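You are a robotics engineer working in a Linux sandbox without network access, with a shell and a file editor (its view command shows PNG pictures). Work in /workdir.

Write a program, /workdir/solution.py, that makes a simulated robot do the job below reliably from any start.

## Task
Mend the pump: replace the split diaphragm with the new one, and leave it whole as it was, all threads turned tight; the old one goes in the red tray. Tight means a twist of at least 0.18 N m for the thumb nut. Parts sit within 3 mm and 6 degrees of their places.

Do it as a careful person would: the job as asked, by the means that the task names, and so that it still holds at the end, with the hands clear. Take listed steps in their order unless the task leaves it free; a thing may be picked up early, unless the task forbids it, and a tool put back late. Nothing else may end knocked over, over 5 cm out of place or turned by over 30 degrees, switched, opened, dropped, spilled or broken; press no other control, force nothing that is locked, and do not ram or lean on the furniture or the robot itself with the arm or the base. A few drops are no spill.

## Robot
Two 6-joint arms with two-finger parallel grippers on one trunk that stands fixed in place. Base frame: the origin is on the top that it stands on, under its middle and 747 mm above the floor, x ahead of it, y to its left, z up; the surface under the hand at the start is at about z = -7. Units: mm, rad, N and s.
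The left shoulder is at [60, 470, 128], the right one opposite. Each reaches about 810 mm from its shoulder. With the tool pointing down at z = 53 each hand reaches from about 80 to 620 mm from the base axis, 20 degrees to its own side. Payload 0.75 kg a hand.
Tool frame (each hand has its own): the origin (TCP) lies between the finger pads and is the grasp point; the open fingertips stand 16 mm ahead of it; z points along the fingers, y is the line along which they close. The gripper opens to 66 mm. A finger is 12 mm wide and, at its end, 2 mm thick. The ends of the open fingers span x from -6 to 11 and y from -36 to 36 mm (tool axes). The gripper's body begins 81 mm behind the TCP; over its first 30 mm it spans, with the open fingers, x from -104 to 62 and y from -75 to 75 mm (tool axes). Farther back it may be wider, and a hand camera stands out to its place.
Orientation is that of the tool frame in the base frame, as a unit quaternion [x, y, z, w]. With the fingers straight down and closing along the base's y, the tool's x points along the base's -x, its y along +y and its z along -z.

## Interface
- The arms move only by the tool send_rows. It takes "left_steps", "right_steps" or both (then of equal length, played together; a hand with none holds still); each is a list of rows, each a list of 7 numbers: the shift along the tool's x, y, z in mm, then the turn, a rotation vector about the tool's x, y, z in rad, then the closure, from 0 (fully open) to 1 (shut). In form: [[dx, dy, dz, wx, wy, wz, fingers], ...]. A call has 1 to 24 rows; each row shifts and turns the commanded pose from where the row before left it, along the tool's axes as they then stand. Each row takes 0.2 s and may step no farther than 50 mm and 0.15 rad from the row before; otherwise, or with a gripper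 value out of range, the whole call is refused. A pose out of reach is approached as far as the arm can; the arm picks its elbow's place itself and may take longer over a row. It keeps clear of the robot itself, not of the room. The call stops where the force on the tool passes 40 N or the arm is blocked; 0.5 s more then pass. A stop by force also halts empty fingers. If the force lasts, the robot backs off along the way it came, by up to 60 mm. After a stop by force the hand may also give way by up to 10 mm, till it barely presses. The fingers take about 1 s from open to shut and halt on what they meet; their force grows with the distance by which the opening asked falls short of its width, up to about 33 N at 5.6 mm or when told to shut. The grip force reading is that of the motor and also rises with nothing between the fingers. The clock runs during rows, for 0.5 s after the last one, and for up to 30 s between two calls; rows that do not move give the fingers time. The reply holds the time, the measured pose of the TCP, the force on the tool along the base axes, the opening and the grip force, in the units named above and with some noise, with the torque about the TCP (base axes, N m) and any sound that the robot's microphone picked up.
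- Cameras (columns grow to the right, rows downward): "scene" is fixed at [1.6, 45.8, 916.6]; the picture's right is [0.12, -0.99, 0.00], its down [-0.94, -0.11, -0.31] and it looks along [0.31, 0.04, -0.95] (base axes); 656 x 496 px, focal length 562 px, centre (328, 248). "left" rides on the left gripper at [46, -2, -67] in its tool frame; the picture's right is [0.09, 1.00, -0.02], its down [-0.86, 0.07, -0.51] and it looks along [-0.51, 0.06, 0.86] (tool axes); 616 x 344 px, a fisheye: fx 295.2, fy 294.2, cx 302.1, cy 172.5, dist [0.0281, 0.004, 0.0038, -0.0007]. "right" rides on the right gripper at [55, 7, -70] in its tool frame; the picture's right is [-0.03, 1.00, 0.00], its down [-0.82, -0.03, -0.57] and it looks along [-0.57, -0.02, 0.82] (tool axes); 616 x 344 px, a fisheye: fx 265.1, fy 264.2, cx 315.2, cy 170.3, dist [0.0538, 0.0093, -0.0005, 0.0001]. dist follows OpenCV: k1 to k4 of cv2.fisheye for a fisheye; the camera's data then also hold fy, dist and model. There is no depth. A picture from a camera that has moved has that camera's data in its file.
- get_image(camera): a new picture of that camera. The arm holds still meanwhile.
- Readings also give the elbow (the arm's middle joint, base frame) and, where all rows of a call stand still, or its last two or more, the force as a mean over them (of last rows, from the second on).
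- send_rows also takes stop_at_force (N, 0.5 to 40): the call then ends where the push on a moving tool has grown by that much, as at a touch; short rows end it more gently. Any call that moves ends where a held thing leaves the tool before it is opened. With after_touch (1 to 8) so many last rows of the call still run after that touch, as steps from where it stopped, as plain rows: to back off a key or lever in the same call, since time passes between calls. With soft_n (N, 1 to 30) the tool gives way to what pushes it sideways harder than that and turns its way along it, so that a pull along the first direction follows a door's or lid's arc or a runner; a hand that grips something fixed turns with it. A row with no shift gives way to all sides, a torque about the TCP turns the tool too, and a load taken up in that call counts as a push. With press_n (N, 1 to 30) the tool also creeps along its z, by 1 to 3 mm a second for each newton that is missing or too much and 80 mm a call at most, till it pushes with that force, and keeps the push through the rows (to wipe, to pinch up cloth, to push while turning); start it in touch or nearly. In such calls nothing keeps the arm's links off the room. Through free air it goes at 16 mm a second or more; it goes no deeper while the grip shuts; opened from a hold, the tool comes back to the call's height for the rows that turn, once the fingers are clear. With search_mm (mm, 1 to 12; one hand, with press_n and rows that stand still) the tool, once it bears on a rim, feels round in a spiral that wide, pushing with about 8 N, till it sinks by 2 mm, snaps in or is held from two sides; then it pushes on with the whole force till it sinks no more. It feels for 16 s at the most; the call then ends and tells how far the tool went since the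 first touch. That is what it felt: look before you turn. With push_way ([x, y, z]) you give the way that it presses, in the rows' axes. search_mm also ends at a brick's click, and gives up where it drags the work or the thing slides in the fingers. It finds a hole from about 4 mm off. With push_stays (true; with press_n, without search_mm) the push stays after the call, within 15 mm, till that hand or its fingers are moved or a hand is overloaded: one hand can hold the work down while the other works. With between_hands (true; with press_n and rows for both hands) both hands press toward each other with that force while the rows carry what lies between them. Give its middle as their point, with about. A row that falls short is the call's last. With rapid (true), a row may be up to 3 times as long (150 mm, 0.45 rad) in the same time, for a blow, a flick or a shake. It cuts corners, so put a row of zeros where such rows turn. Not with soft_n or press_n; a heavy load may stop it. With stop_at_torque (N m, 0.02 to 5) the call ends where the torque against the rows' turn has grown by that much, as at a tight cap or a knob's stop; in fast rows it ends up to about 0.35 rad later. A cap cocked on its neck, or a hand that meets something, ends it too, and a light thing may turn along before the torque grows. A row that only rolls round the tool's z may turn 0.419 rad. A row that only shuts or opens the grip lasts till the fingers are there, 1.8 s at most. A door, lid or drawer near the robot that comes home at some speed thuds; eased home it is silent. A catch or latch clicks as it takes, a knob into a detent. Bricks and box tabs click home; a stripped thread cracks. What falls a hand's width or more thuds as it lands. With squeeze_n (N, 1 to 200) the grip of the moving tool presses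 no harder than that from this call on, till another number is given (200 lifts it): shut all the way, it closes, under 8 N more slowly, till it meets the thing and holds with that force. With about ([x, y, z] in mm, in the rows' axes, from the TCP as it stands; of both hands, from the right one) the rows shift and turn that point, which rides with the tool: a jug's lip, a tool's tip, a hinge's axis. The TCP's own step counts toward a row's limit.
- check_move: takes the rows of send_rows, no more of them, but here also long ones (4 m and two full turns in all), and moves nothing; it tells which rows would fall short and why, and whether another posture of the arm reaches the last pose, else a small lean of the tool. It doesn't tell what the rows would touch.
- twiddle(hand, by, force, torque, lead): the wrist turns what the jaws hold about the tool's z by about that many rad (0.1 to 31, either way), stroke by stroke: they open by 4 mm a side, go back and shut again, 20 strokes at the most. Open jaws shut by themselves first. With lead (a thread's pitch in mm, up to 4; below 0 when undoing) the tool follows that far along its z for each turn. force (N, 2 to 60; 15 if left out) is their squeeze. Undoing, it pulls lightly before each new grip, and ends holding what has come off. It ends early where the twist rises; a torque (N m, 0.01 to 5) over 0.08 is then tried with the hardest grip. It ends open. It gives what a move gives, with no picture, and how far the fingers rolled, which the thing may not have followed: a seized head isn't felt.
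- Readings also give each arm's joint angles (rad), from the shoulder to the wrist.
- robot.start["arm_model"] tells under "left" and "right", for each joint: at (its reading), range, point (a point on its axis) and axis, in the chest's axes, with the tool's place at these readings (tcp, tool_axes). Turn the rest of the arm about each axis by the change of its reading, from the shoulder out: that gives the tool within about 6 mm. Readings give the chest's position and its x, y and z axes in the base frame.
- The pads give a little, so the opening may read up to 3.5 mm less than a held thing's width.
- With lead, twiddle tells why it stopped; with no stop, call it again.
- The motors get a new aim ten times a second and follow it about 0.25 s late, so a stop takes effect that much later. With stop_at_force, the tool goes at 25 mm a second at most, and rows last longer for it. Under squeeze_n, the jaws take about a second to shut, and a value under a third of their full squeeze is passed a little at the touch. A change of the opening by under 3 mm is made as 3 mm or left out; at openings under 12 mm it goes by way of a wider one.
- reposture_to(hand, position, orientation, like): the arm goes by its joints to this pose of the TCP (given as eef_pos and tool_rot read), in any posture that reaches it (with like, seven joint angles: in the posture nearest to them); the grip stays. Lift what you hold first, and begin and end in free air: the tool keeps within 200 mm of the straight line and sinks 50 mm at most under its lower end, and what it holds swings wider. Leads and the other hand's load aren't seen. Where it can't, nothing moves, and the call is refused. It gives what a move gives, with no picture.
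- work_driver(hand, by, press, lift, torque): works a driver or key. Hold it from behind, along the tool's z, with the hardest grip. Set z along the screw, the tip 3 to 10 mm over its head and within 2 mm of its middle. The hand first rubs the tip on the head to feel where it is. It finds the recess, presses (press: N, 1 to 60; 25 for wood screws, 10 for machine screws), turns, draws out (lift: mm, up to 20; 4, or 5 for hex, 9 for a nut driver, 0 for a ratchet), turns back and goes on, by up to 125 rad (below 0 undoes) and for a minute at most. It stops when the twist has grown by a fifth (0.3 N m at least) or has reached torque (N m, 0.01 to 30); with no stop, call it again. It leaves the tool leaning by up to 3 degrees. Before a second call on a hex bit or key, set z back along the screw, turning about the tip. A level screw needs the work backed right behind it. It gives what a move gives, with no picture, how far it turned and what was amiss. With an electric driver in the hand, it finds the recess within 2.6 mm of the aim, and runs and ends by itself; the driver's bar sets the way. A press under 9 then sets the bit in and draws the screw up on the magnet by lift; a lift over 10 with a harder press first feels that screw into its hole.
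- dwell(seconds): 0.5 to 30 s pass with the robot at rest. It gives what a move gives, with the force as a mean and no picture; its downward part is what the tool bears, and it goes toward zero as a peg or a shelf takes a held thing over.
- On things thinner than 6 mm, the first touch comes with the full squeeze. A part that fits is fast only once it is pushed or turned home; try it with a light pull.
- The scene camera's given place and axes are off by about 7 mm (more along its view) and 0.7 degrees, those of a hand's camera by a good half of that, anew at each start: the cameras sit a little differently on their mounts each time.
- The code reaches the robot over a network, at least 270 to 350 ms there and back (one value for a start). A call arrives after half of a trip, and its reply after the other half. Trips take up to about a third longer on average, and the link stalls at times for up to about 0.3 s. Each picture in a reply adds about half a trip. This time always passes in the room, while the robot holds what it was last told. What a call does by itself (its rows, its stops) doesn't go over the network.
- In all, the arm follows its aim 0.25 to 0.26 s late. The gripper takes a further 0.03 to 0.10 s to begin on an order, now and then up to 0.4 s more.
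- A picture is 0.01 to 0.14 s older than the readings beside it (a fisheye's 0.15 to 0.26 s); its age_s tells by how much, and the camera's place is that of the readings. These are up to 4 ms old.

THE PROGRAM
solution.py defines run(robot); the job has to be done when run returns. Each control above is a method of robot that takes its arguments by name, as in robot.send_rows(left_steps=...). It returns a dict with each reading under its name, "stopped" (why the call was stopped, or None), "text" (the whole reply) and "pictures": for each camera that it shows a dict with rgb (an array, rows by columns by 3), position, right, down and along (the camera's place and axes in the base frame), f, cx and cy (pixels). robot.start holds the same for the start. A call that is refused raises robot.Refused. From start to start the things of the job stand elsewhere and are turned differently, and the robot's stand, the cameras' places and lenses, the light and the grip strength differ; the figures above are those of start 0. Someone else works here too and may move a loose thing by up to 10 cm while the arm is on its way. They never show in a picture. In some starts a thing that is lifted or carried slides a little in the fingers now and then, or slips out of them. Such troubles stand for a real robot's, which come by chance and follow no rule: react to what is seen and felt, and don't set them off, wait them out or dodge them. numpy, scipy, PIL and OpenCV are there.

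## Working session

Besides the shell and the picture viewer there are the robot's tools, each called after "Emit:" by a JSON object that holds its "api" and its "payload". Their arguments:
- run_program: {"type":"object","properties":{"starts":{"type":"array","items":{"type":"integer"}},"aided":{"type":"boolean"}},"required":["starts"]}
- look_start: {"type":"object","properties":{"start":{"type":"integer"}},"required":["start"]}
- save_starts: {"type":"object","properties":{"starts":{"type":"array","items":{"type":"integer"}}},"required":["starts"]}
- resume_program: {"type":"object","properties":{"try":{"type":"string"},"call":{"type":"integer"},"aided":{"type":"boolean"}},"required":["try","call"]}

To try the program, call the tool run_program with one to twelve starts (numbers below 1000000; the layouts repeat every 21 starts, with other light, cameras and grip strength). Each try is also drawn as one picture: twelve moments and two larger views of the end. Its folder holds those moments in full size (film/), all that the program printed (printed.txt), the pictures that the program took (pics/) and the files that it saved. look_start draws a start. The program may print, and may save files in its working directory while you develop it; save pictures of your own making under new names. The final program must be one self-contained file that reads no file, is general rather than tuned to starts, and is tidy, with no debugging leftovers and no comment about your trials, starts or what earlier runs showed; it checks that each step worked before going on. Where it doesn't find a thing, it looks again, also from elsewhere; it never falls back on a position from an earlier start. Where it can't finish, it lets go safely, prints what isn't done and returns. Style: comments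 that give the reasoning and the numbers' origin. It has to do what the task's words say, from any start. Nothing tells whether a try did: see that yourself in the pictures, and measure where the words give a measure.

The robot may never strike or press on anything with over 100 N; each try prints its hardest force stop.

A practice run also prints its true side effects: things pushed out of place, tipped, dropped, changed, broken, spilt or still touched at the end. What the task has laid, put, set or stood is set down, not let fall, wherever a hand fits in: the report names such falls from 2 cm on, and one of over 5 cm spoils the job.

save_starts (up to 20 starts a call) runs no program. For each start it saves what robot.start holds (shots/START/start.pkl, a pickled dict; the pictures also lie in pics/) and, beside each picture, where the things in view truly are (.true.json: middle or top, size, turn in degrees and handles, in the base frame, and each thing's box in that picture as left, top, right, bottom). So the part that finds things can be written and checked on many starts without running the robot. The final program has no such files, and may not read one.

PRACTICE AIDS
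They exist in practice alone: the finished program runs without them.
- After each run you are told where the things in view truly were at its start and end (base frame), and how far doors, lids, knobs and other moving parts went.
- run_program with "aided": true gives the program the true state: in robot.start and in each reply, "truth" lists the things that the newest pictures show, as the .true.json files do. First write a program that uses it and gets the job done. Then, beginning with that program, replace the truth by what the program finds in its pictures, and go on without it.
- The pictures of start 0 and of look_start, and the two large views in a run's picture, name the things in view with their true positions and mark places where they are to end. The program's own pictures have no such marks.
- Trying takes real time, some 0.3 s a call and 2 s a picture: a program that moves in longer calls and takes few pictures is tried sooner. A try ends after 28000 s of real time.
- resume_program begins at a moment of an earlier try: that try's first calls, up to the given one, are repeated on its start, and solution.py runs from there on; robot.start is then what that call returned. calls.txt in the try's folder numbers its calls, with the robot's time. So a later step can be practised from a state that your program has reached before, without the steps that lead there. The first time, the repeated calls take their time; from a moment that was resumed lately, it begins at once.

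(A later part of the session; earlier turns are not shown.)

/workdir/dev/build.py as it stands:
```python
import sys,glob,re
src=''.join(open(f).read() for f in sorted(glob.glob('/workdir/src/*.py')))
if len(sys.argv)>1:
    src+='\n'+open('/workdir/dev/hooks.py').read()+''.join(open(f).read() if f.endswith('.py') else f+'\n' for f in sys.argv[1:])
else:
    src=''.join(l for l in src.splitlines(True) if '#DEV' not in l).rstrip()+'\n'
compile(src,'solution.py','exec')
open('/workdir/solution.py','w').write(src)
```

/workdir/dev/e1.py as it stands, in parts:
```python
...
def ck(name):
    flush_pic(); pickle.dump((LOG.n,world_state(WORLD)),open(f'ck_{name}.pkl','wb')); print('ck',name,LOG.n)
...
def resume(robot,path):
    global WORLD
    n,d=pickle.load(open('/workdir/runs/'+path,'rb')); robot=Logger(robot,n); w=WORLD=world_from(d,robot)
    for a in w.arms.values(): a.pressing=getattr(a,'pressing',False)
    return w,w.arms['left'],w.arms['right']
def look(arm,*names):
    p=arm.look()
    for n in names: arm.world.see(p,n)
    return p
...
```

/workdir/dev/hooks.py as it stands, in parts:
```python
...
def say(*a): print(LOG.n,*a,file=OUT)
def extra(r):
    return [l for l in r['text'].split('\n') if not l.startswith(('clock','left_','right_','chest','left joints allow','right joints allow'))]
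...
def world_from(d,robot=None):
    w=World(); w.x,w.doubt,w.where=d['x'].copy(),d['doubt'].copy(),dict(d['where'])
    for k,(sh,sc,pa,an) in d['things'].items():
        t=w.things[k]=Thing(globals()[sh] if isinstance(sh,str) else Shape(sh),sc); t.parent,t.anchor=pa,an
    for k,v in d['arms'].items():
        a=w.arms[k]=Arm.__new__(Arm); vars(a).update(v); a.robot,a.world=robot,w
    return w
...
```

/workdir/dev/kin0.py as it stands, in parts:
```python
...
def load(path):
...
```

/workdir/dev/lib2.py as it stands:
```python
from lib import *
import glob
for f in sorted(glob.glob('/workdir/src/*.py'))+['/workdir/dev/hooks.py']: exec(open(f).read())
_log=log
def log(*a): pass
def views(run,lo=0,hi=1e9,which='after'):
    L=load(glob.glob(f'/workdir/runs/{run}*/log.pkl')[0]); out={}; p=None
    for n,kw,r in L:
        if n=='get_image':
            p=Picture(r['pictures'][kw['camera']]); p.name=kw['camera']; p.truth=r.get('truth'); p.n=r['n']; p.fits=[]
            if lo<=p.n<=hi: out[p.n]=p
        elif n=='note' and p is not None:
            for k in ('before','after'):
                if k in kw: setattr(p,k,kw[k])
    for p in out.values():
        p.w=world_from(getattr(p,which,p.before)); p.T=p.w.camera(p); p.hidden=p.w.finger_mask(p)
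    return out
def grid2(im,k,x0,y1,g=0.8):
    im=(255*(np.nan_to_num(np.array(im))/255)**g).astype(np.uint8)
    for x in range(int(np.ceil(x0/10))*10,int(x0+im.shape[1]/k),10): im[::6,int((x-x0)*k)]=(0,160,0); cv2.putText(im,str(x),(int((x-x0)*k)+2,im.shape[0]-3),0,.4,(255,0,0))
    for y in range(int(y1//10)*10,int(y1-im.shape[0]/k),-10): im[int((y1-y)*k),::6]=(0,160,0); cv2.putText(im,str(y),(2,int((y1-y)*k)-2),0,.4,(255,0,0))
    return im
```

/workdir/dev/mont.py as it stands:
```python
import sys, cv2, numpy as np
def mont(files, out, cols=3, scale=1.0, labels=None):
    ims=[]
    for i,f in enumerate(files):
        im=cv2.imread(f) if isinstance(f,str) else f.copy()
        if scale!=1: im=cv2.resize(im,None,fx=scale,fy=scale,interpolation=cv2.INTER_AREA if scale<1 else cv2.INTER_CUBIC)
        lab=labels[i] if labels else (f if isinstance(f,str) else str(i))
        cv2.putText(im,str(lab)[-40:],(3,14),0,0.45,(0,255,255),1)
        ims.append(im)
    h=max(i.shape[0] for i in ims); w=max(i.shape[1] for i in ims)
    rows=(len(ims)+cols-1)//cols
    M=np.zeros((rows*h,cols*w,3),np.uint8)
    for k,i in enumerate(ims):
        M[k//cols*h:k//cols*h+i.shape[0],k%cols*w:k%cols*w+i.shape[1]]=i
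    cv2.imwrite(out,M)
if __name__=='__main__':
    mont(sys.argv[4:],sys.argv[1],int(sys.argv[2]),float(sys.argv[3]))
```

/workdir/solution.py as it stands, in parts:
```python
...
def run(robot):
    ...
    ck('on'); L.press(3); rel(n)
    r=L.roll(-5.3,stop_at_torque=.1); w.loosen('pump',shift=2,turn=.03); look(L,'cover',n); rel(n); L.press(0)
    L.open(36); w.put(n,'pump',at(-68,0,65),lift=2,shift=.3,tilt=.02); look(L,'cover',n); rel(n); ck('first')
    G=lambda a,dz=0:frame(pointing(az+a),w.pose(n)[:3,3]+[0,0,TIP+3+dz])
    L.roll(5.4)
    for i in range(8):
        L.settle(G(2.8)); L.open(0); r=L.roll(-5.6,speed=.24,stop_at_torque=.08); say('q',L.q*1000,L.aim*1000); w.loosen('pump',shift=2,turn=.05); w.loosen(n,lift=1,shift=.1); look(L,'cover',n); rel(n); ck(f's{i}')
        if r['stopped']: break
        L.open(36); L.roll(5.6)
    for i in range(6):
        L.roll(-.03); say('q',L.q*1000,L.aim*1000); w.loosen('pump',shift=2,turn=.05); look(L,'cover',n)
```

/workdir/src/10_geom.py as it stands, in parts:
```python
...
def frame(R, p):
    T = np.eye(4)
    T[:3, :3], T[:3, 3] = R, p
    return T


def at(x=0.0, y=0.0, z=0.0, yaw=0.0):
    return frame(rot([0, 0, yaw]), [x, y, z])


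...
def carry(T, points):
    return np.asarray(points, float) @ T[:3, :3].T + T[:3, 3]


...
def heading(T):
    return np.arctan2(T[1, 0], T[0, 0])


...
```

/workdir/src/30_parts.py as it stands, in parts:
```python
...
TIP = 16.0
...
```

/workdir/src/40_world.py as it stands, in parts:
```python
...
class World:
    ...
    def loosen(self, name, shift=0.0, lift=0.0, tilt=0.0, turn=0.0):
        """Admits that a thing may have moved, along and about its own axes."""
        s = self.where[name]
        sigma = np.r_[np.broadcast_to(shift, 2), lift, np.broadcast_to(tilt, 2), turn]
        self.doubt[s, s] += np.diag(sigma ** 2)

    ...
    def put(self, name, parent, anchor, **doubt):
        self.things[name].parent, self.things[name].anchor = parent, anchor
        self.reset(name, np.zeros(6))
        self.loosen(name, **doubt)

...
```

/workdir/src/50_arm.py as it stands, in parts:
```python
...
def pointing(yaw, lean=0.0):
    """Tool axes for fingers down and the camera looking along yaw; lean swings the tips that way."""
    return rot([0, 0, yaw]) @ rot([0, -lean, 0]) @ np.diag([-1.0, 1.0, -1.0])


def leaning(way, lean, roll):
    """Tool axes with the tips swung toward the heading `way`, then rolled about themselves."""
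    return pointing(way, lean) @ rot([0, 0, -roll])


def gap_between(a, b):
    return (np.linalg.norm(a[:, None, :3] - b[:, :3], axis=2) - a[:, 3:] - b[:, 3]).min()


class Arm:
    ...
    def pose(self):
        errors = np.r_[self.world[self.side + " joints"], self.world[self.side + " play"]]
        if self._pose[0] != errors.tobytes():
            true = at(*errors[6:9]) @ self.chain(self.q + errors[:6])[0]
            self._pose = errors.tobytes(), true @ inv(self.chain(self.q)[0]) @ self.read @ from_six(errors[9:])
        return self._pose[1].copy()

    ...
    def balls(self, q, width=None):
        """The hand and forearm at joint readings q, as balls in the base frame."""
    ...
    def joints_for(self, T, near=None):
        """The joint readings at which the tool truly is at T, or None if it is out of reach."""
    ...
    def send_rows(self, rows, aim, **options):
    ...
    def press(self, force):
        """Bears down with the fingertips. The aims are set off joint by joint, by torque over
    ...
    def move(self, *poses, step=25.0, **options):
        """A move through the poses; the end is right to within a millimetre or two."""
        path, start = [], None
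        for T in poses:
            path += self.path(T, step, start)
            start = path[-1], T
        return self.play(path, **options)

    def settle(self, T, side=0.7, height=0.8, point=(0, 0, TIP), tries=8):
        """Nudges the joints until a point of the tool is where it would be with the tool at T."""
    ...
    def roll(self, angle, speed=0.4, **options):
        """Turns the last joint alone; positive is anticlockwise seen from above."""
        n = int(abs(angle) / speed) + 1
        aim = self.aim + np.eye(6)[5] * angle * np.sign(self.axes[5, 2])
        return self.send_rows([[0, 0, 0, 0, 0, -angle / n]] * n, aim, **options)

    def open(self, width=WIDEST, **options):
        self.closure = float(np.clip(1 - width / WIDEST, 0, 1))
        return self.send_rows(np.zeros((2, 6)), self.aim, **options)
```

```bash
cd /workdir && awk '$1>=675 && $1<=739' runs/027_start17/out.txt | grep -E 'rel |PROBE|SUNK|heard' | cut -c1-170; awk '$1>=739' runs/027_start17/out.txt | grep -E 'rel |heard|torque|see cover|T thumb nut \[(19|20)| q |^(79|80).*send' | sed -E 's/lead.*//; s/\[[0-9.]+, [0-9.]+, [0-9.]+\] yaw/yaw/' | cut -c1-250
```

```text
678    rel [0.67, 2.25, 28.78]
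681    rel [0.36, 2.13, 27.85]
681 PROBE (0, 2) -0.01750253837938047
682    rel [-1.39, 1.31, 20.98]
683    rel [-0.5, 1.45, 20.88]
683 SUNK -5.1250277517308085
685    rel [0.68, 1.53, 15.93]
687    rel [0.81, 1.63, 12.5]
690    rel [0.08, 0.12, 11.83]
711    rel [-66.51, 2.41, 73.61]
716    rel [-67.42, 2.94, 73.82]
716 PROBE (0, 3) 7.996932022008883
717    rel [-67.55, 3.12, 72.1]
718    rel [-67.59, 3.0, 71.98]
718 SUNK 1.5384783801829087
721    rel [-67.97, 1.87, 72.33]
724    rel [-67.84, 2.32, 72.44]
724 PROBE (0, 2) 8.01175136753967
725    rel [-67.55, 2.39, 72.06]
726    rel [-67.56, 2.37, 71.99]
726 SUNK 1.5507117478918815
728    rel [-67.62, 1.19, 73.32]
730    rel [-67.26, 1.43, 73.16]
730 PROBE (0, 1.2) 7.656975880680304
731    rel [-67.43, 1.43, 71.96]
732    rel [-67.43, 1.42, 72.09]
732 SUNK 1.6552603162750614
735    rel [-67.14, 0.12, 72.59]
737    rel [-67.36, 0.17, 72.33]
737 PROBE (0, 0) 7.559590049177184
738    rel [-67.21, -0.12, 71.9]
739    rel [-67.45, 0.12, 71.93]
739 SUNK 1.488238786318263
739    see cover 0.82 |u| 0.6 at [216.2  62.6   7.9] yaw -73.1 tilt 0.0 in pump [ 0.1 -0.5 12.5] s 1.041 | err [ 0.2 -0.4 -2.4] tilt 0 yaw -73.0
739    rel [-67.45, 0.12, 71.93]
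739    T thumb nut [197.0, 130.0, 79.0] yaw -172.0 tilt 2 [72.0, 86.0]
740    rel [-67.48, -0.04, 71.89]
740    T thumb nut [197.0, 130.0, 79.0] yaw -172.0 tilt 2 [72.0, 86.0]
741 1243.6s l send_rows {'left_steps': 14, 'stop_at_torque': 0.1} [194.9 131.9  86.9] F [ 1.3 -3.   3.8] M [0.15, 0.08, -0.03] w 24.2 33.0  
742    see cover 1.00 |u| 0.5 at [216.   62.6   7.9] yaw -73.7 tilt 0.0 in pump [ 0.1 -0.5 12.5] s 1.041 | err [ 0.  -0.4 -2.4] tilt 0 yaw -73.0
742    rel [-69.07, -2.05, 69.66]
742    T thumb nut [194.0, 132.0, 77.0] yaw -116.0 tilt 2 [69.0, 84.0]
745    see cover 0.99 |u| 1.0 at [215.9  62.6   7.9] yaw -73.6 tilt 0.0 in pump [ 0.1 -0.5 12.5] s 1.041 | err [-0.1 -0.4 -2.4] tilt 0 yaw -73.0
745    rel [-67.93, -0.6, 68.26]
745    T thumb nut [194.0, 131.0, 73.0] yaw -120.0 tilt 0 [67.0, 80.0]
751 1264.2s l send_rows {'left_steps': 24, 'stop_at_torque': 0.08} [196.4 130.5  84.5] F [-0.9  4.1  0.2] M [0.2, 0.17, 0.09] w 25.0 33.2  
751 q [ 1195.5   134.6  1892.9   -37.2  1134.3 -2766. ] [ 1194.6   154.4  1885.6   -30.8  1140.5 -2780.6]
752    see cover 1.00 |u| 1.0 at [215.4  62.8   7.9] yaw -74.8 tilt 0.0 in pump [-0.1 -0.2 12.5] s 1.041 | err [-0.6 -0.2 -2.4] tilt 0 yaw -74.0
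752    rel [-67.92, -0.76, 67.27]
752    T thumb nut [195.0, 132.0, 73.0] yaw -81.0 tilt 0 [66.0, 80.0]
759 1282.2s l send_rows {'left_steps': 24, 'stop_at_torque': 0.08} [196.6 130.2  84.8] F [-1.   3.3  0. ] M [0.03, 0.1, 0.1] w 24.2 33.2  
759 q [ 1194.6   134.8  1891.6   -35.7  1134.7 -2770. ] [ 1194.1   155.6  1885.6   -33.   1140.7 -2781.7]
760    see cover 1.00 |u| 1.7 at [214.5  63.    8. ] yaw -75.3 tilt 0.0 in pump [-0.1 -0.2 12.6] s 1.041 | err [-0.5  0.  -2.3] tilt 0 yaw -75.0
760    rel [-67.89, -0.85, 66.61]
760    T thumb nut [195.0, 132.0, 72.0] yaw -39.0 tilt 0 [66.0, 79.0]
765 1300.6s l send_rows {'left_steps': 24, 'stop_at_torque': 0.08} [196.7 130.7  83.9] F [ 1.4 -1.4 -0.9] M [0.17, 0.16, 0.11] w 24.2 33.6  
765 q [ 1194.4   137.6  1891.1   -36.8  1136.9 -2779. ] [ 1193.8   159.1  1885.1   -32.6  1146.3 -2785.4]
766    see cover 0.99 |u| 1.8 at [214.3  62.8   8. ] yaw -75.4 tilt 0.0 in pump [-0.1 -0.2 12.6] s 1.041 | err [ 0.3 -0.2 -2.3] tilt 0 yaw -75.0
766    rel [-67.91, -0.82, 66.07]
766    T thumb nut [195.0, 132.0, 72.0] yaw 1.0 tilt 0 [65.0, 79.0]
771 1316.2s l send_rows {'left_steps': 24, 'stop_at_torque': 0.08} [196.4 130.2  83.2] F [-1.4  2.6  0.4] M [0.08, 0.12, 0.08] w 24.2 33.1  
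771 q [ 1195.8   139.3  1891.4   -37.1  1134.3 -2779. ] [ 1193.5   160.7  1885.3   -31.9  1142.5 -2785.4]
772    see cover 1.00 |u| 0.7 at [213.3  63.2   8. ] yaw -75.9 tilt 0.0 in pump [-0.1 -0.2 12.6] s 1.041 | err [ 0.3  0.2 -2.2] tilt 0 yaw -76.0
772    rel [-67.9, -0.89, 64.89]
772    T thumb nut [194.0, 133.0, 70.0] yaw 42.0 tilt 0 [63.0, 77.0]
778 1334.8s l send_rows {'left_steps': 24, 'stop_at_torque': 0.08} [195.3 132.1  81.5] F [ 1.3 -2.9  0.9] M [-0.12, -0.14, 0.01] w 24.2 33.1  
778 q [ 1194.1   138.8  1898.6   -31.9  1133.3 -2779. ] [ 1193.8   142.4  1900.4   -27.8  1141.9 -2784. ]
779    see cover 1.00 |u| 1.3 at [212.8  63.9   8.1] yaw -76.0 tilt 0.0 in pump [-0.  -0.2 12.7] s 1.041 | err [-0.2 -0.1 -2.2] tilt 0 yaw -76.0
779    rel [-67.92, -0.91, 64.23]
779    T thumb nut [194.0, 134.0, 70.0] yaw 83.0 tilt 0 [63.0, 76.0]
783 1350.6s l send_rows {'left_steps': 24, 'stop_at_torque': 0.08} [195.  132.5  81.4] F [ 0.5 -1.1 -0.5] M [-0.08, -0.2, 0.02] w 24.2 33.4  
783 q [ 1195.2   138.6  1899.2   -33.4  1134.8 -2773. ] [ 1193.8   142.4  1900.4   -27.8  1141.9 -2784. ]
784    see cover 1.00 |u| 1.0 at [212.1  64.4   8.1] yaw -76.1 tilt 0.0 in pump [-0.  -0.2 12.7] s 1.041 | err [ 0.1 -0.6 -2.2] tilt 0 yaw -76.0
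784    rel [-67.91, -0.93, 63.41]
784    T thumb nut [193.0, 134.0, 68.0] yaw 122.0 tilt 0 [62.0, 75.0]
790 1363.5s l send_rows {'left_steps': 24, 'stop_at_torque': 0.08} [195.3 134.2  80.9] F [-1.  -0.4 -0.1] M [0.09, -0.03, -0.25] w 25.0 32.7 stopped in row 6 (left hand): the torque grew by the amount asked; the commanded pose is now the measured one
790 q [1193.8  132.8 1908.9  -35.1 1127.  1747. ] [1193.8  132.8 1908.9  -35.1 1127.  1747. ]
791    see cover 0.79 |u| 1.1 at [213.9  64.9   8.1] yaw -76.8 tilt 0.0 in pump [-0.  -0.2 12.7] s 1.041 | err [-0.1 -0.1 -2.2] tilt 0 yaw -77.0
791    rel [-67.91, -0.93, 63.4]
791    T thumb nut [196.0, 135.0, 68.0] yaw 59.0 tilt 0 [61.0, 75.0]
792 1365.3s l send_rows {'left_steps': 1} [195.4 134.2  80.9] F [ 0.3 -1.2  0.8] M [-0.05, 0.01, 0.22] w 25.0 32.6  
792 q [1193.6  132.9 1908.9  -35.2 1127.  1751. ] [1193.8  132.8 1908.9  -35.1 1127.  1717. ]
793    see cover 0.80 |u| 0.8 at [213.8  64.9   8.1] yaw -77.2 tilt 0.0 in pump [-0.  -0.2 12.7] s 1.041 | err [-0.2 -0.1 -2.2] tilt 0 yaw -77.0
794 1367.2s l send_rows {'left_steps': 1} [196.7 134.7  80.9] F [ 2.5 -1.9  0.6] M [0.05, 0.03, 0.12] w 25.0 33.3  
794 q [1188.7  132.6 1909.1  -33.1 1126.3 1717. ] [1193.8  132.8 1908.9  -35.1 1127.  1687. ]
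795    see cover 0.80 |u| 0.9 at [214.6  65.2   8.1] yaw -77.9 tilt 0.0 in pump [-0.  -0.2 12.7] s 1.041 | err [ 0.6  0.2 -2.2] tilt 0 yaw -78.0
796 1369.0s l send_rows {'left_steps': 1} [197.  134.7  80.9] F [ 1.5 -1.4  0.4] M [0.04, 0.02, 0.27] w 25.0 33.4  
796 q [1188.9  132.8 1908.9  -35.1 1126.1 1702. ] [1193.8  132.8 1908.9  -35.1 1127.  1657. ]
797    see cover 0.80 |u| 0.7 at [214.6  64.8   8.1] yaw -78.1 tilt 0.0 in pump [-0.  -0.2 12.7] s 1.041 | err [-0.4 -0.2 -2.2] tilt 0 yaw -78.0
798 1370.7s l send_rows {'left_steps': 1} [197.2 134.7  80.9] F [ 1.3 -1.9  0.6] M [0.15, -0.06, 0.27] w 25.0 33.2  
798 q [1187.3  132.9 1908.8  -32.9 1125.9 1662. ] [1193.8  132.8 1908.9  -35.1 1127.  1627. ]
799    see cover 0.82 |u| 0.9 at [214.8  64.8   8.1] yaw -78.4 tilt 0.0 in pump [-0.  -0.2 12.7] s 1.041 | err [-0.2 -0.2 -2.2] tilt 0 yaw -78.0
800 1372.4s l send_rows {'left_steps': 1} [197.2 134.4  80.9] F [ 1.6 -1.6  0.8] M [0.28, 0.22, 0.16] w 25.0 33.4  
800 q [1187.9  132.7 1909.   -33.5 1124.2 1630. ] [1193.8  132.8 1908.9  -35.1 1127.  1597. ]
801    see cover 0.85 |u| 1.6 at [212.8  63.9   8.1] yaw -79.9 tilt 0.0 in pump [-0.  -0.2 12.7] s 1.041 | err [-0.2 -0.1 -2.2] tilt 0 yaw -80.0
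802 1374.2s l send_rows {'left_steps': 1} [196.9 134.5  80.9] F [-1.   5.2  0.6] M [-0.39, -0.07, 0.21] w 25.0 33.0  
802 q [1188.5  132.4 1909.4  -33.3 1124.6 1602. ] [1193.8  132.8 1908.9  -35.1 1127.  1567. ]
803    see cover 0.87 |u| 1.5 at [210.4  64.1   8.1] yaw -81.4 tilt 0.0 in pump [-0.  -0.2 12.7] s 1.041 | err [ 0.4  0.1 -2.2] tilt 0 yaw -81.0
```

```bash
cd /workdir && cat > dev/e2.py <<'E'
def run(robot):
    w,L,R=resume(robot,'027_start17/ck_s6.pkl'); s=w.size; n='nut a'
    def step(a):
        r=L.roll(a); r=L.send_rows(np.zeros((3,6)),L.aim); w.loosen('pump',shift=2,turn=.05); look(L,'cover')
        t=min((t for t in LOG.truth if t['name']=='thumb nut'),key=lambda t:-t['centre'][2])
        say('STEP',a,'q %.1f'%np.degrees(L.q[5]),'lag %.3f'%((L.q-L.aim)[5]*10.4),'M',r['left_wrist_torque'],'Fz',L.force[2],'pump %.1f'%np.degrees(heading(w.pose('pump'))),'nut',t['yaw'],extra(r))
    for f in (12,24):
        L.press(f)
        for i in range(7): step(-.03)
    for i in range(10): step(.03)
    for i in range(2): step(.1)
    for i in range(10): step(-.06)
E
python3 dev/build.py dev/e1.py dev/e2.py;  python3 dev/mont.py view/a.jpg 2 0.7 runs/027_start17/ov/0690.jpg runs/027_start17/ov/0708.jpg runs/027_start17/ov/0739.jpg runs/027_start17/ov/0745.jpg; grep -E '^(690|708|739) +see' runs/027_start17/out.txt | cut -c1-150
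```

```text
690    see cover 0.98 |u| 1.1 at [216.   62.6   7.7] yaw -73.3 tilt 0.0 in pump [ 0.1  0.1 12.3] s 1.041 | err [ 0.  -0.4 -2.6] tilt 0 yaw -73.0
690    see pump 0.29 |u| 0.8 at [215.9  62.6  -4.6] yaw -73.3 tilt 0.0 in table [215.9  62.6   0. ] s 1.041 | err [ 2.1 -0.4 -2.9] tilt 0 yaw -73.0
708    see nut a 0.62 |u| 0.3 at [193.9 129.9  92.7] yaw -65.5 tilt 0.4 in left [ 0.2  0.1 18.9] s 1.041 | err [-0.2 -0.1 -1.5] tilt 0 yaw -171.0
708    see cover 0.76 |u| 0.6 at [216.   62.7   7.7] yaw -73.3 tilt 0.0 in pump [ 0.1  0.1 12.3] s 1.041 | err [-0.  -0.3 -2.6] tilt 0 yaw -73.0
708    see pump 0.75 |u| 1.7 at [216.5  62.9  -4.6] yaw -73.6 tilt 0.0 in table [216.5  62.9   0. ] s 1.041 | err [ 2.7 -0.1 -2.9] tilt 0 yaw -73.0
739    see cover 0.82 |u| 0.6 at [216.2  62.6   7.9] yaw -73.1 tilt 0.0 in pump [ 0.1 -0.5 12.5] s 1.041 | err [ 0.2 -0.4 -2.4] tilt 0 yaw -73.0
739    see pump 0.00 |u| 0.6 at [216.7  62.8  -4.6] yaw -73.5 tilt 0.0 in table [216.7  62.8   0. ] s 1.041 | err [ 2.9 -0.2 -2.9] tilt 0 yaw -73.0
739    see nut a 0.68 |u| 0.2 at [196.9 130.2  70.3] yaw -65.9 tilt 0.1 in left [-0.3  0.3 19. ] s 1.041 | err [-0.2  0.2 -1.9] tilt 2 yaw -172.0
```

Emit:
{"api": "resume_program", "payload": {"try": "027_start17", "call": 791, "aided": true}}

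```text
start 17: the program ran to its end; ended at 1484 s after 110 calls; force stops 0; side effects: ap cover is still touched; ap nut is still touched; picture: runs/028_start17/film.png
truly, at the start (base frame, mm): air pump middle [215.0, 65.0, 35.0], turned -72.0 degrees; pump cover middle [217.0, 59.0, 36.0], turned -72.0 degrees; new diaphragm middle [313.0, 370.0, 9.0], turned -102.0 degrees; thumb nut middle [195.0, 127.0, 68.0], turned -72.0 degrees; thumb nut middle [239.0, -8.0, 69.0], turned -131.0 degrees; scrap top [356.0, -136.0, 1.0], turned -80.0 degrees; red tray middle [356.0, -136.0, 8.0], turned -80.0 degrees; spares board middle [251.0, 265.0, 2.0], turned -19.0 degrees; air pump leaflet middle [548.0, 44.0, 130.0], turned -96.0 degrees; teal t-shirt middle [432.0, -432.0, 33.0], its own corners (two of the hem, then the upper outer ends) [[459.0, -491.0, -1.0], [410.0, -443.0, -1.0], [439.0, -326.0, -1.0], [470.0, -407.0, -1.0]], the middle of its top edge [453.0, -416.0, 74.0], 17% lying open
truly, at the end (base frame, mm): air pump middle [212.0, 74.0, 35.0], turned -75.0 degrees; pump cover middle [215.0, 67.0, 35.0], turned -75.0 degrees; thumb nut middle [195.0, 136.0, 68.0], turned 51.0 degrees; thumb nut middle [130.0, 259.0, 4.0], turned -66.0 degrees; split diaphragm middle [135.0, -10.0, 9.0], turned -74.0 degrees; scrap top [356.0, -136.0, 1.0], turned -80.0 degrees; spares board middle [251.0, 265.0, 2.0], turned -19.0 degrees; teal t-shirt middle [432.0, -432.0, 33.0], its own corners (two of the hem, then the upper outer ends) [[459.0, -491.0, -1.0], [410.0, -443.0, -1.0], [439.0, -326.0, -1.0], [470.0, -407.0, -1.0]], the middle of its top edge [453.0, -416.0, 74.0], 17% lying open; red tray middle [356.0, -136.0,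 8.0], turned -80.0 degrees; air pump leaflet middle [548.0, 44.0, 130.0], turned -96.0 degrees
```

```bash
cd /workdir && grep -E 'STEP|heard' runs/028_start17/out.txt | cut -c1-150
```

```text
795 STEP -0.03 q 100.4 lag 0.364 M [0.15, 0.1, 0.18] Fz 20.5 pump -77.1 nut 59.0 []
798 STEP -0.03 q 98.6 lag 0.354 M [0.13, 0.1, 0.19] Fz 19.2 pump -77.1 nut 59.0 []
801 STEP -0.03 q 96.9 lag 0.354 M [0.05, 0.09, 0.2] Fz 16.7 pump -77.1 nut 59.0 []
804 STEP -0.03 q 95.2 lag 0.364 M [0.09, 0.08, 0.2] Fz 16.5 pump -77.1 nut 59.0 []
807 STEP -0.03 q 93.3 lag 0.322 M [0.02, 0.06, 0.18] Fz 14.9 pump -77.1 nut 58.0 []
810 STEP -0.03 q 91.2 lag 0.260 M [0.06, 0.03, 0.13] Fz 14.7 pump -77.2 nut 58.0 []
813 STEP -0.03 q 89.6 lag 0.281 M [0.05, 0.06, 0.09] Fz 14.5 pump -77.1 nut 58.0 []
817 STEP -0.03 q 89.4 lag 0.270 M [-0.17, -0.09, -0.01] Fz 20.9 pump -77.0 nut 59.0 []
820 STEP -0.03 q 87.2 lag 0.187 M [0.14, 0.03, 0.0] Fz 22.6 pump -77.0 nut 59.0 []
823 STEP -0.03 q 86.0 lag 0.281 M [-0.35, -0.14, 0.05] Fz 18.9 pump -77.1 nut 59.0 []
826 STEP -0.03 q 84.3 lag 0.281 M [0.01, 0.03, 0.03] Fz 22.2 pump -77.1 nut 57.0 []
829 STEP -0.03 q 82.7 lag 0.302 M [-0.31, -0.09, 0.11] Fz 24.0 pump -77.1 nut 55.0 []
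832 STEP -0.03 q 81.2 lag 0.343 M [-0.32, -0.13, 0.2] Fz 24.3 pump -77.1 nut 54.0 []
835 STEP -0.03 q 79.5 lag 0.354 M [-0.34, -0.07, 0.19] Fz 24.9 pump -77.1 nut 52.0 []
838 STEP 0.03 q 79.6 lag 0.052 M [-0.37, -0.12, -0.2] Fz 24.8 pump -77.1 nut 53.0 []
841 STEP 0.03 q 81.2 lag 0.031 M [-0.38, -0.1, -0.2] Fz 24.3 pump -77.0 nut 54.0 []
844 STEP 0.03 q 82.8 lag 0.010 M [-0.33, -0.12, -0.2] Fz 24.4 pump -76.9 nut 56.0 []
847 STEP 0.03 q 84.6 lag 0.031 M [-0.39, -0.08, -0.21] Fz 24.6 pump -76.9 nut 58.0 []
850 STEP 0.03 q 86.2 lag 0.000 M [-0.35, -0.15, -0.18] Fz 25.1 pump -76.8 nut 59.0 []
853 STEP 0.03 q 88.0 lag 0.021 M [-0.4, -0.23, -0.23] Fz 22.7 pump -76.7 nut 61.0 []
856 STEP 0.03 q 89.5 lag -0.021 M [-0.43, -0.15, -0.26] Fz 23.5 pump -76.7 nut 62.0 []
859 STEP 0.03 q 91.3 lag -0.010 M [-0.45, -0.15, -0.26] Fz 25.7 pump -76.5 nut 64.0 []
862 STEP 0.03 q 92.7 lag -0.062 M [-0.52, -0.18, -0.27] Fz 25.6 pump -76.6 nut 66.0 []
865 STEP 0.03 q 94.0 lag -0.135 M [-0.44, -0.12, -0.39] Fz 25.2 pump -76.4 nut 67.0 []
868 STEP 0.1 q 100.4 lag -0.021 M [-0.24, -0.01, -0.25] Fz 25.5 pump -75.3 nut 73.0 []
871 STEP 0.1 q 106.0 lag -0.042 M [-0.52, -0.21, -0.21] Fz 25.3 pump -74.8 nut 79.0 []
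874 STEP -0.06 q 104.6 lag 0.333 M [-0.28, -0.24, 0.17] Fz 25.3 pump -74.8 nut 78.0 []
877 STEP -0.06 q 101.4 lag 0.374 M [-0.57, -0.32, 0.28] Fz 24.0 pump -74.9 nut 75.0 []
880 STEP -0.06 q 97.8 lag 0.343 M [-0.39, -0.16, 0.24] Fz 24.1 pump -75.0 nut 71.0 []
883 STEP -0.06 q 94.6 lag 0.385 M [-0.65, -0.31, 0.25] Fz 23.9 pump -75.0 nut 68.0 []
886 STEP -0.06 q 91.3 lag 0.406 M [-0.61, -0.19, 0.29] Fz 23.7 pump -75.0 nut 66.0 []
889 STEP -0.06 q 87.7 lag 0.385 M [-0.7, -0.28, 0.25] Fz 23.3 pump -75.0 nut 63.0 []
892 STEP -0.06 q 84.3 lag 0.385 M [-0.58, -0.25, 0.27] Fz 23.2 pump -75.0 nut 60.0 []
895 STEP -0.06 q 80.9 lag 0.395 M [-0.54, -0.16, 0.32] Fz 23.0 pump -75.0 nut 57.0 []
898 STEP -0.06 q 77.2 lag 0.343 M [-0.44, -0.12, 0.26] Fz 21.7 pump -75.0 nut 54.0 []
901 STEP -0.06 q 73.7 lag 0.333 M [-0.34, -0.18, 0.32] Fz 21.0 pump -75.0 nut 51.0 []
```

View /workdir/view/a.jpg

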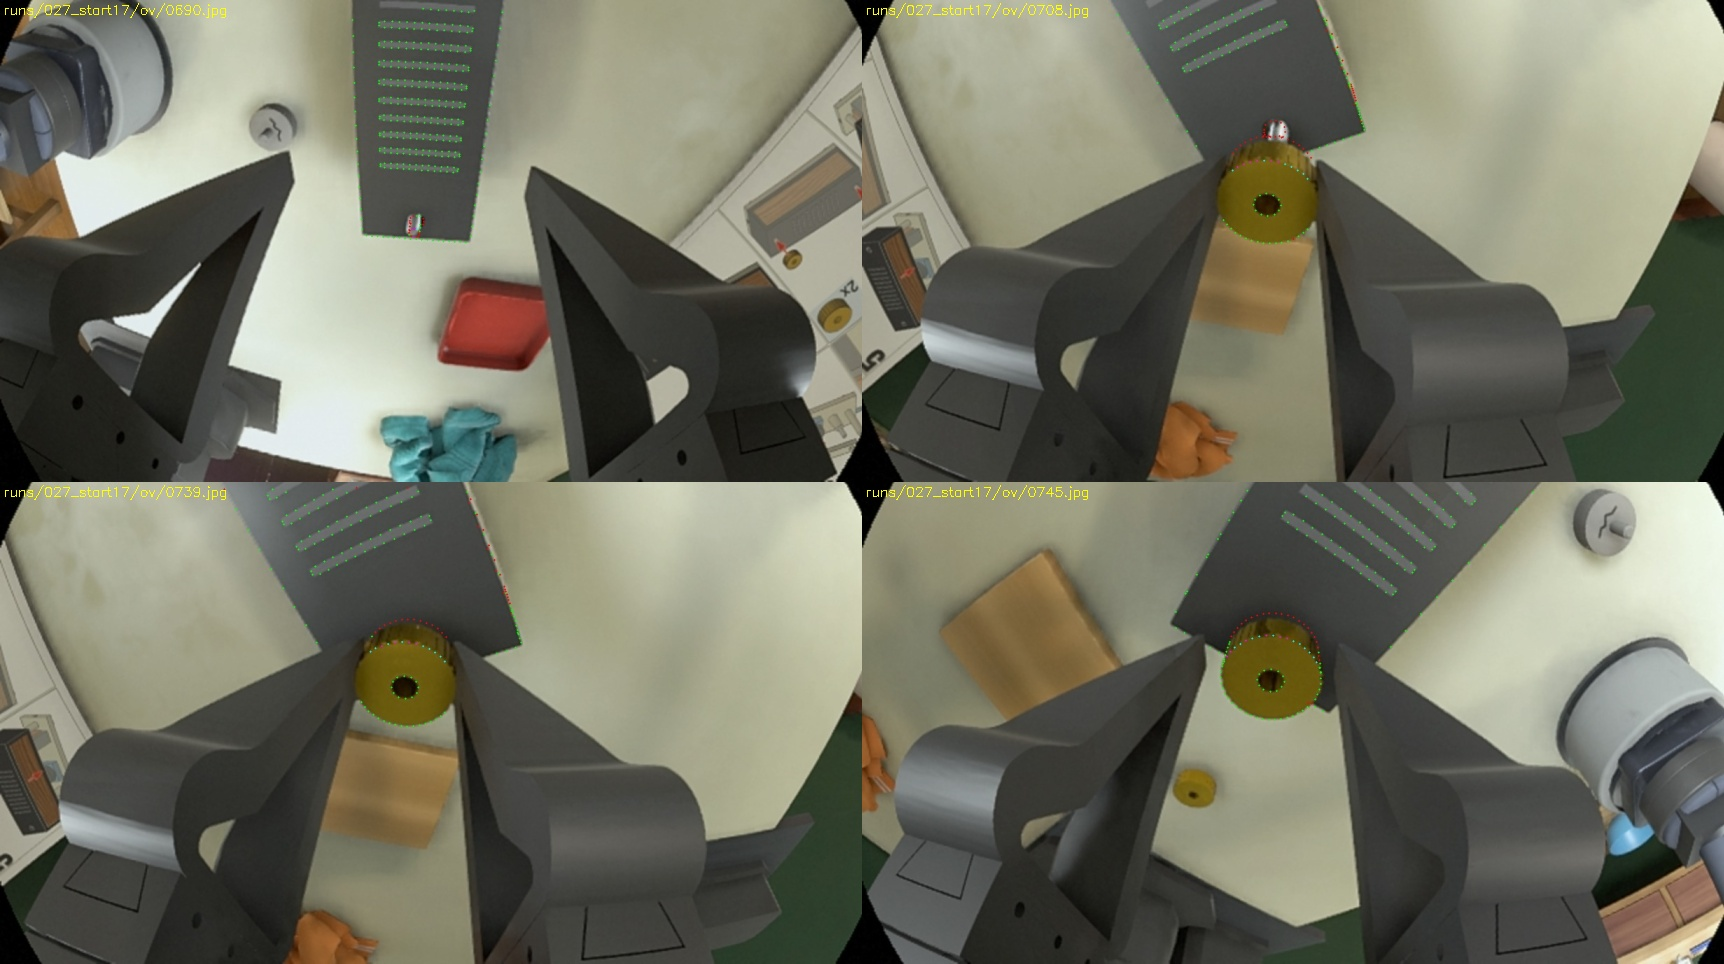

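```bash
cd /workdir && cat > dev/e2.py <<'E'
def run(robot):
    w,L,R=resume(robot,'027_start17/ck_s5.pkl'); s=w.size; n='nut a'
    az=np.arctan2(*(carry(w.pose('pump'),[-68*s,0,0])[:2]-L.pivots[0,:2])[::-1])
    L.open(36); L.roll(3.4); w.put(n,'pump',at(-68,-.8,61.3),shift=.3)
    G=lambda a,dz=0:frame(pointing(az+a),w.pose(n)[:3,3]+[0,0,TIP+2+dz])
    p=carry(w.pose('cover'),[50*s,0,49*s]); azr=np.arctan2(*(p[:2]-R.pivots[0,:2])[::-1])
    H=lambda dz:frame(leaning(azr,.55,np.pi/2),p+[0,0,dz])@at(-3,0,-TIP)
    say('gap',[gap_between(L.balls(L.q+np.eye(6)[5]*a),R.balls(R.joints_for(H(0)),0)) for a in (0,-1,-2,-3)])
    R.open(0); R.move(H(60),H(20)); look(R,'cover'); R.move(H(0),step=4,learn=0); R.press(15)
    w.loosen('pump',shift=1,turn=.01); look(L,'cover',n); L.settle(G(.6)); L.open(0); ck('held')
    def step(a):
        r0=L.roll(a,speed=.05); r=L.send_rows(np.zeros((3,6)),L.aim); w.loosen('pump',shift=1,turn=.02); look(L,'cover')
        t=min((t for t in LOG.truth if t['name']=='thumb nut'),key=lambda t:-t['centre'][2])
        say('STEP',a,'q %.1f'%np.degrees(L.q[5]),'lag %.3f'%((L.q-L.aim)[5]*10.4),'M',r0['left_wrist_torque'][2],r['left_wrist_torque'],'Fz',L.force[2],'pump %.1f'%np.degrees(heading(w.pose('pump'))),'nut',t['yaw'],t['foot_top_z'],L.width,extra(r0),extra(r))
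    for a in (-.2,-.2,.2,.2,-.3,-.3): step(a)
    for i in range(16): step(-.15)
    ck('tight')
    for i in range(8): step(.15)
E
python3 dev/build.py dev/e1.py dev/e2.py
```

```text
(no output)
```

Emit:
{"api": "resume_program", "payload": {"try": "027_start17", "call": 784, "aided": true}}

```text
start 17: the program ran to its end; ended at 1498 s after 108 calls; force stops 0; side effects: none; picture: runs/029_start17/film.png
truly, at the start (base frame, mm): air pump middle [215.0, 65.0, 35.0], turned -72.0 degrees; pump cover middle [217.0, 59.0, 36.0], turned -72.0 degrees; new diaphragm middle [313.0, 370.0, 9.0], turned -102.0 degrees; thumb nut middle [195.0, 127.0, 68.0], turned -72.0 degrees; thumb nut middle [239.0, -8.0, 69.0], turned -131.0 degrees; scrap top [356.0, -136.0, 1.0], turned -80.0 degrees; red tray middle [356.0, -136.0, 8.0], turned -80.0 degrees; spares board middle [251.0, 265.0, 2.0], turned -19.0 degrees; air pump leaflet middle [548.0, 44.0, 130.0], turned -96.0 degrees; teal t-shirt middle [432.0, -432.0, 33.0], its own corners (two of the hem, then the upper outer ends) [[459.0, -491.0, -1.0], [410.0, -443.0, -1.0], [439.0, -326.0, -1.0], [470.0, -407.0, -1.0]], the middle of its top edge [453.0, -416.0, 74.0], 17% lying open
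truly, at the end (base frame, mm): air pump middle [205.0, 61.0, 35.0], turned -73.0 degrees; pump cover middle [206.0, 54.0, 35.0], turned -73.0 degrees; thumb nut middle [186.0, 123.0, 68.0], turned 50.0 degrees; thumb nut middle [130.0, 259.0, 4.0], turned -66.0 degrees; split diaphragm middle [135.0, -10.0, 9.0], turned -74.0 degrees; scrap top [356.0, -136.0, 1.0], turned -80.0 degrees; spares board middle [251.0, 265.0, 2.0], turned -19.0 degrees; red tray middle [356.0, -136.0, 8.0], turned -80.0 degrees; air pump leaflet middle [548.0, 44.0, 130.0], turned -96.0 degrees
ck held 802
ck tight 868
```

```bash
cd /workdir && grep -E 'STEP|heard| gap \[np' runs/029_start17/out.txt | cut -c1-170
```

```text
786 gap [np.float64(-5.333524698131065), np.float64(-25.099714492663736), np.float64(-28.334091793282482), np.float64(-12.097242762279926)]
805 STEP -0.2 q 23.9 lag 0.042 M 0.06 [0.05, -0.16, 0.04] Fz -0.2 pump -78.0 nut 106.0 [62.0, 76.0] 22.6 [] []
808 STEP -0.2 q 12.6 lag 0.073 M 0.08 [0.28, -0.01, 0.04] Fz 1.8 pump -78.0 nut 94.0 [62.0, 75.0] 22.6 [] []
811 STEP 0.2 q 23.7 lag 0.010 M -0.01 [0.15, 0.14, -0.01] Fz 0.1 pump -77.8 nut 104.0 [62.0, 75.0] 22.6 [] []
814 STEP 0.2 q 35.3 lag 0.031 M -0.06 [0.29, 0.09, 0.03] Fz -0.3 pump -78.8 nut 116.0 [62.0, 75.0] 22.6 [] []
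817 STEP -0.3 q 18.5 lag 0.104 M -0.01 [-0.02, -0.23, 0.0] Fz -0.6 pump -77.9 nut 100.0 [62.0, 75.0] 22.6 [] []
820 STEP -0.3 q 1.4 lag 0.114 M 0.08 [0.31, -0.1, 0.04] Fz 0.8 pump -77.8 nut 83.0 [62.0, 75.0] 22.6 [] []
823 STEP -0.15 q -3.9 lag 0.718 M 0.99 [-0.73, 0.76, 0.91] Fz 0.6 pump -78.9 nut 78.0 [62.0, 75.0] 22.2 [] []
826 STEP -0.15 q -11.3 lag 0.936 M 1.44 [-1.06, 1.13, 1.29] Fz -0.1 pump -81.4 nut 72.0 [61.0, 75.0] 22.2 [] []
829 STEP -0.15 q -22.7 lag 0.426 M 0.56 [-0.76, 0.38, 0.48] Fz 0.0 pump -79.9 nut 61.0 [62.0, 76.0] 21.8 [] []
832 STEP -0.15 q -30.4 lag 0.582 M 0.79 [-1.51, 0.71, 0.66] Fz -0.1 pump -79.5 nut 55.0 [62.0, 76.0] 21.4 [] []
835 STEP -0.15 q -41.0 lag 0.218 M 0.2 [-0.19, -0.26, 0.14] Fz 3.1 pump -78.3 nut 47.0 [62.0, 76.0] 20.7 [] []
838 STEP -0.15 q -50.3 lag -0.000 M -0.01 [-0.03, 0.01, 0.02] Fz -1.5 pump -78.3 nut 50.0 [61.0, 74.0] 0.0 ['stopped in row 3 (left hand): the held thing left the tool; t
841 STEP -0.15 q -58.5 lag 0.073 M 0.04 [0.01, 0.03, 0.06] Fz 0.2 pump -72.7 nut 50.0 [61.0, 74.0] 0.0 [] []
844 STEP -0.15 q -67.5 lag 0.000 M -0.01 [-0.05, 0.0, 0.02] Fz -0.3 pump -72.6 nut 50.0 [61.0, 74.0] 0.0 [] []
847 STEP -0.15 q -75.7 lag 0.073 M 0.06 [0.05, 0.07, 0.02] Fz -0.2 pump -72.7 nut 50.0 [61.0, 74.0] 0.0 [] []
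850 STEP -0.15 q -84.6 lag 0.010 M -0.01 [-0.16, 0.01, 0.02] Fz 0.9 pump -72.7 nut 50.0 [61.0, 74.0] 0.0 [] []
853 STEP -0.15 q -93.1 lag 0.031 M 0.01 [-0.22, -0.15, -0.03] Fz -1.6 pump -72.7 nut 50.0 [61.0, 74.0] 0.0 [] []
856 STEP -0.15 q -101.4 lag 0.083 M 0.05 [-0.19, -0.11, -0.03] Fz -1.0 pump -72.7 nut 50.0 [61.0, 74.0] 0.0 [] []
859 STEP -0.15 q -110.0 lag 0.083 M 0.01 [-0.18, -0.14, 0.01] Fz -1.1 pump -72.7 nut 50.0 [61.0, 74.0] 0.0 [] []
862 STEP -0.15 q -118.9 lag 0.031 M 0.05 [-0.02, 0.03, 0.02] Fz 0.9 pump -72.7 nut 50.0 [61.0, 74.0] 0.0 [] []
865 STEP -0.15 q -127.0 lag 0.114 M 0.02 [0.11, 0.04, 0.0] Fz 0.7 pump -72.7 nut 50.0 [61.0, 74.0] 0.0 [] []
868 STEP -0.15 q -135.6 lag 0.114 M 0.08 [0.1, 0.1, 0.07] Fz 0.9 pump -72.7 nut 50.0 [61.0, 74.0] 0.0 [] []
871 STEP 0.15 q -127.7 lag -0.010 M -0.05 [-0.18, 0.0, -0.04] Fz 0.3 pump -72.7 nut 50.0 [61.0, 74.0] 0.0 [] []
874 STEP 0.15 q -119.4 lag -0.062 M -0.09 [0.04, 0.04, -0.03] Fz 3.2 pump -72.7 nut 50.0 [61.0, 74.0] 0.0 [] []
877 STEP 0.15 q -110.9 lag -0.083 M -0.08 [0.13, 0.06, -0.01] Fz 2.9 pump -72.7 nut 50.0 [61.0, 74.0] 0.0 [] []
880 STEP 0.15 q -102.2 lag -0.062 M -0.09 [0.21, 0.1, -0.02] Fz 4.7 pump -72.7 nut 50.0 [61.0, 74.0] 0.0 [] []
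883 STEP 0.15 q -93.5 lag -0.042 M -0.02 [0.22, 0.11, -0.05] Fz 2.9 pump -72.7 nut 50.0 [61.0, 74.0] 0.0 [] []
886 STEP 0.15 q -85.0 lag -0.062 M -0.02 [0.24, 0.05, 0.0] Fz 1.7 pump -72.7 nut 50.0 [61.0, 74.0] 0.0 [] []
889 STEP 0.15 q -76.1 lag 0.000 M -0.07 [-0.03, 0.01, -0.02] Fz -0.6 pump -72.7 nut 50.0 [61.0, 74.0] 0.0 [] []
892 STEP 0.15 q -67.5 lag -0.000 M -0.03 [-0.16, -0.11, -0.07] Fz -0.9 pump -72.4 nut 50.0 [61.0, 74.0] 0.0 [] []
```

```bash
cd /workdir && cat > dev/an15.py <<'E'
from lib2 import *
import itertools
n,d=pickle.load(open('/workdir/runs/027_start17/ck_s5.pkl','rb')); w=world_from(d); L,R=w.arms['left'],w.arms['right']; s=w.size
for nx in (-68,68):
  pn=carry(w.pose('pump'),[nx*s,0,61*s]); az=np.arctan2(*(pn[:2]-L.pivots[0,:2])[::-1])
  A=np.arange(-2.8,2.81,.4); LB=[L.balls(L.joints_for(frame(pointing(az+a),pn+[0,0,18])),25) for a in A]
  print(nx,A)
  for x,lean,roll,dw in itertools.product((65,30) if nx<0 else (-60,0),(.55,.9),(0,90,180,270),(0,.6,-.6)):
    p=carry(w.pose('cover'),[x*s,0,49*s]); azr=np.arctan2(*(p[:2]-R.pivots[0,:2])[::-1])
    q=R.joints_for(frame(leaning(azr+dw,lean,np.radians(roll)),p)@at(-3,0,-TIP))
    if q is None: continue
    b=R.balls(q,0); g=np.array([gap_between(l,b) for l in LB])
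    if (g>15).sum()>(9 if nx<0 else 0): print(x,lean,roll,dw,'floor %.0f'%((b[20:,2]-b[20:,3]).min()),g.round().astype(int))
E
cd dev && python3 an15.py
```

```text
-68 [-2.8 -2.4 -2.  -1.6 -1.2 -0.8 -0.4 -0.   0.4  0.8  1.2  1.6  2.   2.4  2.8]
65 0.55 0 0.6 floor 75 [ 50  46  37  37  45  21  -8 -14  13  24  38  37  42  52  46]
65 0.55 90 0.6 floor 71 [50 44 35 36 42 31 -1 -5 19 27 36 35 39 52 47]
65 0.55 180 0.6 floor 68 [64 63 50 50 56 54 20  9 25 32 51 49 53 58 62]
65 0.55 270 0.6 floor 73 [50 43 35 36 43 30 -1 -5 20 29 37 35 39 57 47]
30 0.9 0 0.6 floor -9 [62 58 48 49 56 35  3 -3 23 55 50 48 53 70 59]
30 0.9 270 0.6 floor -12 [51 45 36 37 43 34  3 -2 22 49 38 36 40 58 48]
68 [-2.8 -2.4 -2.  -1.6 -1.2 -0.8 -0.4 -0.   0.4  0.8  1.2  1.6  2.   2.4  2.8]
-60 0.9 90 -0.6 floor 28 [-15  -8  -7   8   7   8   7  12  17  15  15   6   7   8   6]
```

```bash
cd /workdir && python3 - <<'E'
s=open('dev/e2.py').read()
s=s.replace("L.roll(3.4)","L.roll(5.6)").replace("[50*s,0,49*s]","[56*s,0,49*s]").replace("leaning(azr,.55,np.pi/2)","leaning(azr+.6,.6,np.pi)").replace("G(.6)","G(2.8)").replace("(0,-1,-2,-3)","(0,-.5,-1,-1.5,-2)")
s=s.replace("for a in (-.2,-.2,.2,.2,-.3,-.3): step(a)\n    for i in range(16): step(-.15)","for a in (-.3,-.3,-.2): step(a)\n    for i in range(14): step(-.1)").replace("range(8): step(.15)","range(6): step(.1)")
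open('dev/e2.py','w').write(s)
E
python3 dev/build.py dev/e1.py dev/e2.py
```

```text
(no output)
```

Emit:
{"api": "resume_program", "payload": {"try": "027_start17", "call": 784, "aided": true}}

```text
start 17: the program ran to its end; ended at 1459 s after 82 calls; force stops 0; side effects: none; picture: runs/030_start17/film.png
truly, at the start (base frame, mm): air pump middle [215.0, 65.0, 35.0], turned -72.0 degrees; pump cover middle [217.0, 59.0, 36.0], turned -72.0 degrees; new diaphragm middle [313.0, 370.0, 9.0], turned -102.0 degrees; thumb nut middle [195.0, 127.0, 68.0], turned -72.0 degrees; thumb nut middle [239.0, -8.0, 69.0], turned -131.0 degrees; scrap top [356.0, -136.0, 1.0], turned -80.0 degrees; red tray middle [356.0, -136.0, 8.0], turned -80.0 degrees; spares board middle [251.0, 265.0, 2.0], turned -19.0 degrees; air pump leaflet middle [548.0, 44.0, 130.0], turned -96.0 degrees; teal t-shirt middle [432.0, -432.0, 33.0], its own corners (two of the hem, then the upper outer ends) [[459.0, -491.0, -1.0], [410.0, -443.0, -1.0], [439.0, -326.0, -1.0], [470.0, -407.0, -1.0]], the middle of its top edge [453.0, -416.0, 74.0], 17% lying open
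truly, at the end (base frame, mm): air pump middle [217.0, 70.0, 35.0], turned -83.0 degrees; pump cover middle [220.0, 63.0, 35.0], turned -83.0 degrees; thumb nut middle [209.0, 134.0, 68.0], turned 42.0 degrees; thumb nut middle [130.0, 259.0, 4.0], turned -66.0 degrees; split diaphragm middle [135.0, -10.0, 9.0], turned -74.0 degrees; scrap top [356.0, -136.0, 1.0], turned -80.0 degrees; spares board middle [251.0, 265.0, 2.0], turned -19.0 degrees; red tray middle [356.0, -136.0, 8.0], turned -80.0 degrees; air pump leaflet middle [548.0, 44.0, 130.0], turned -96.0 degrees
ck held 797
ck tight 848
```

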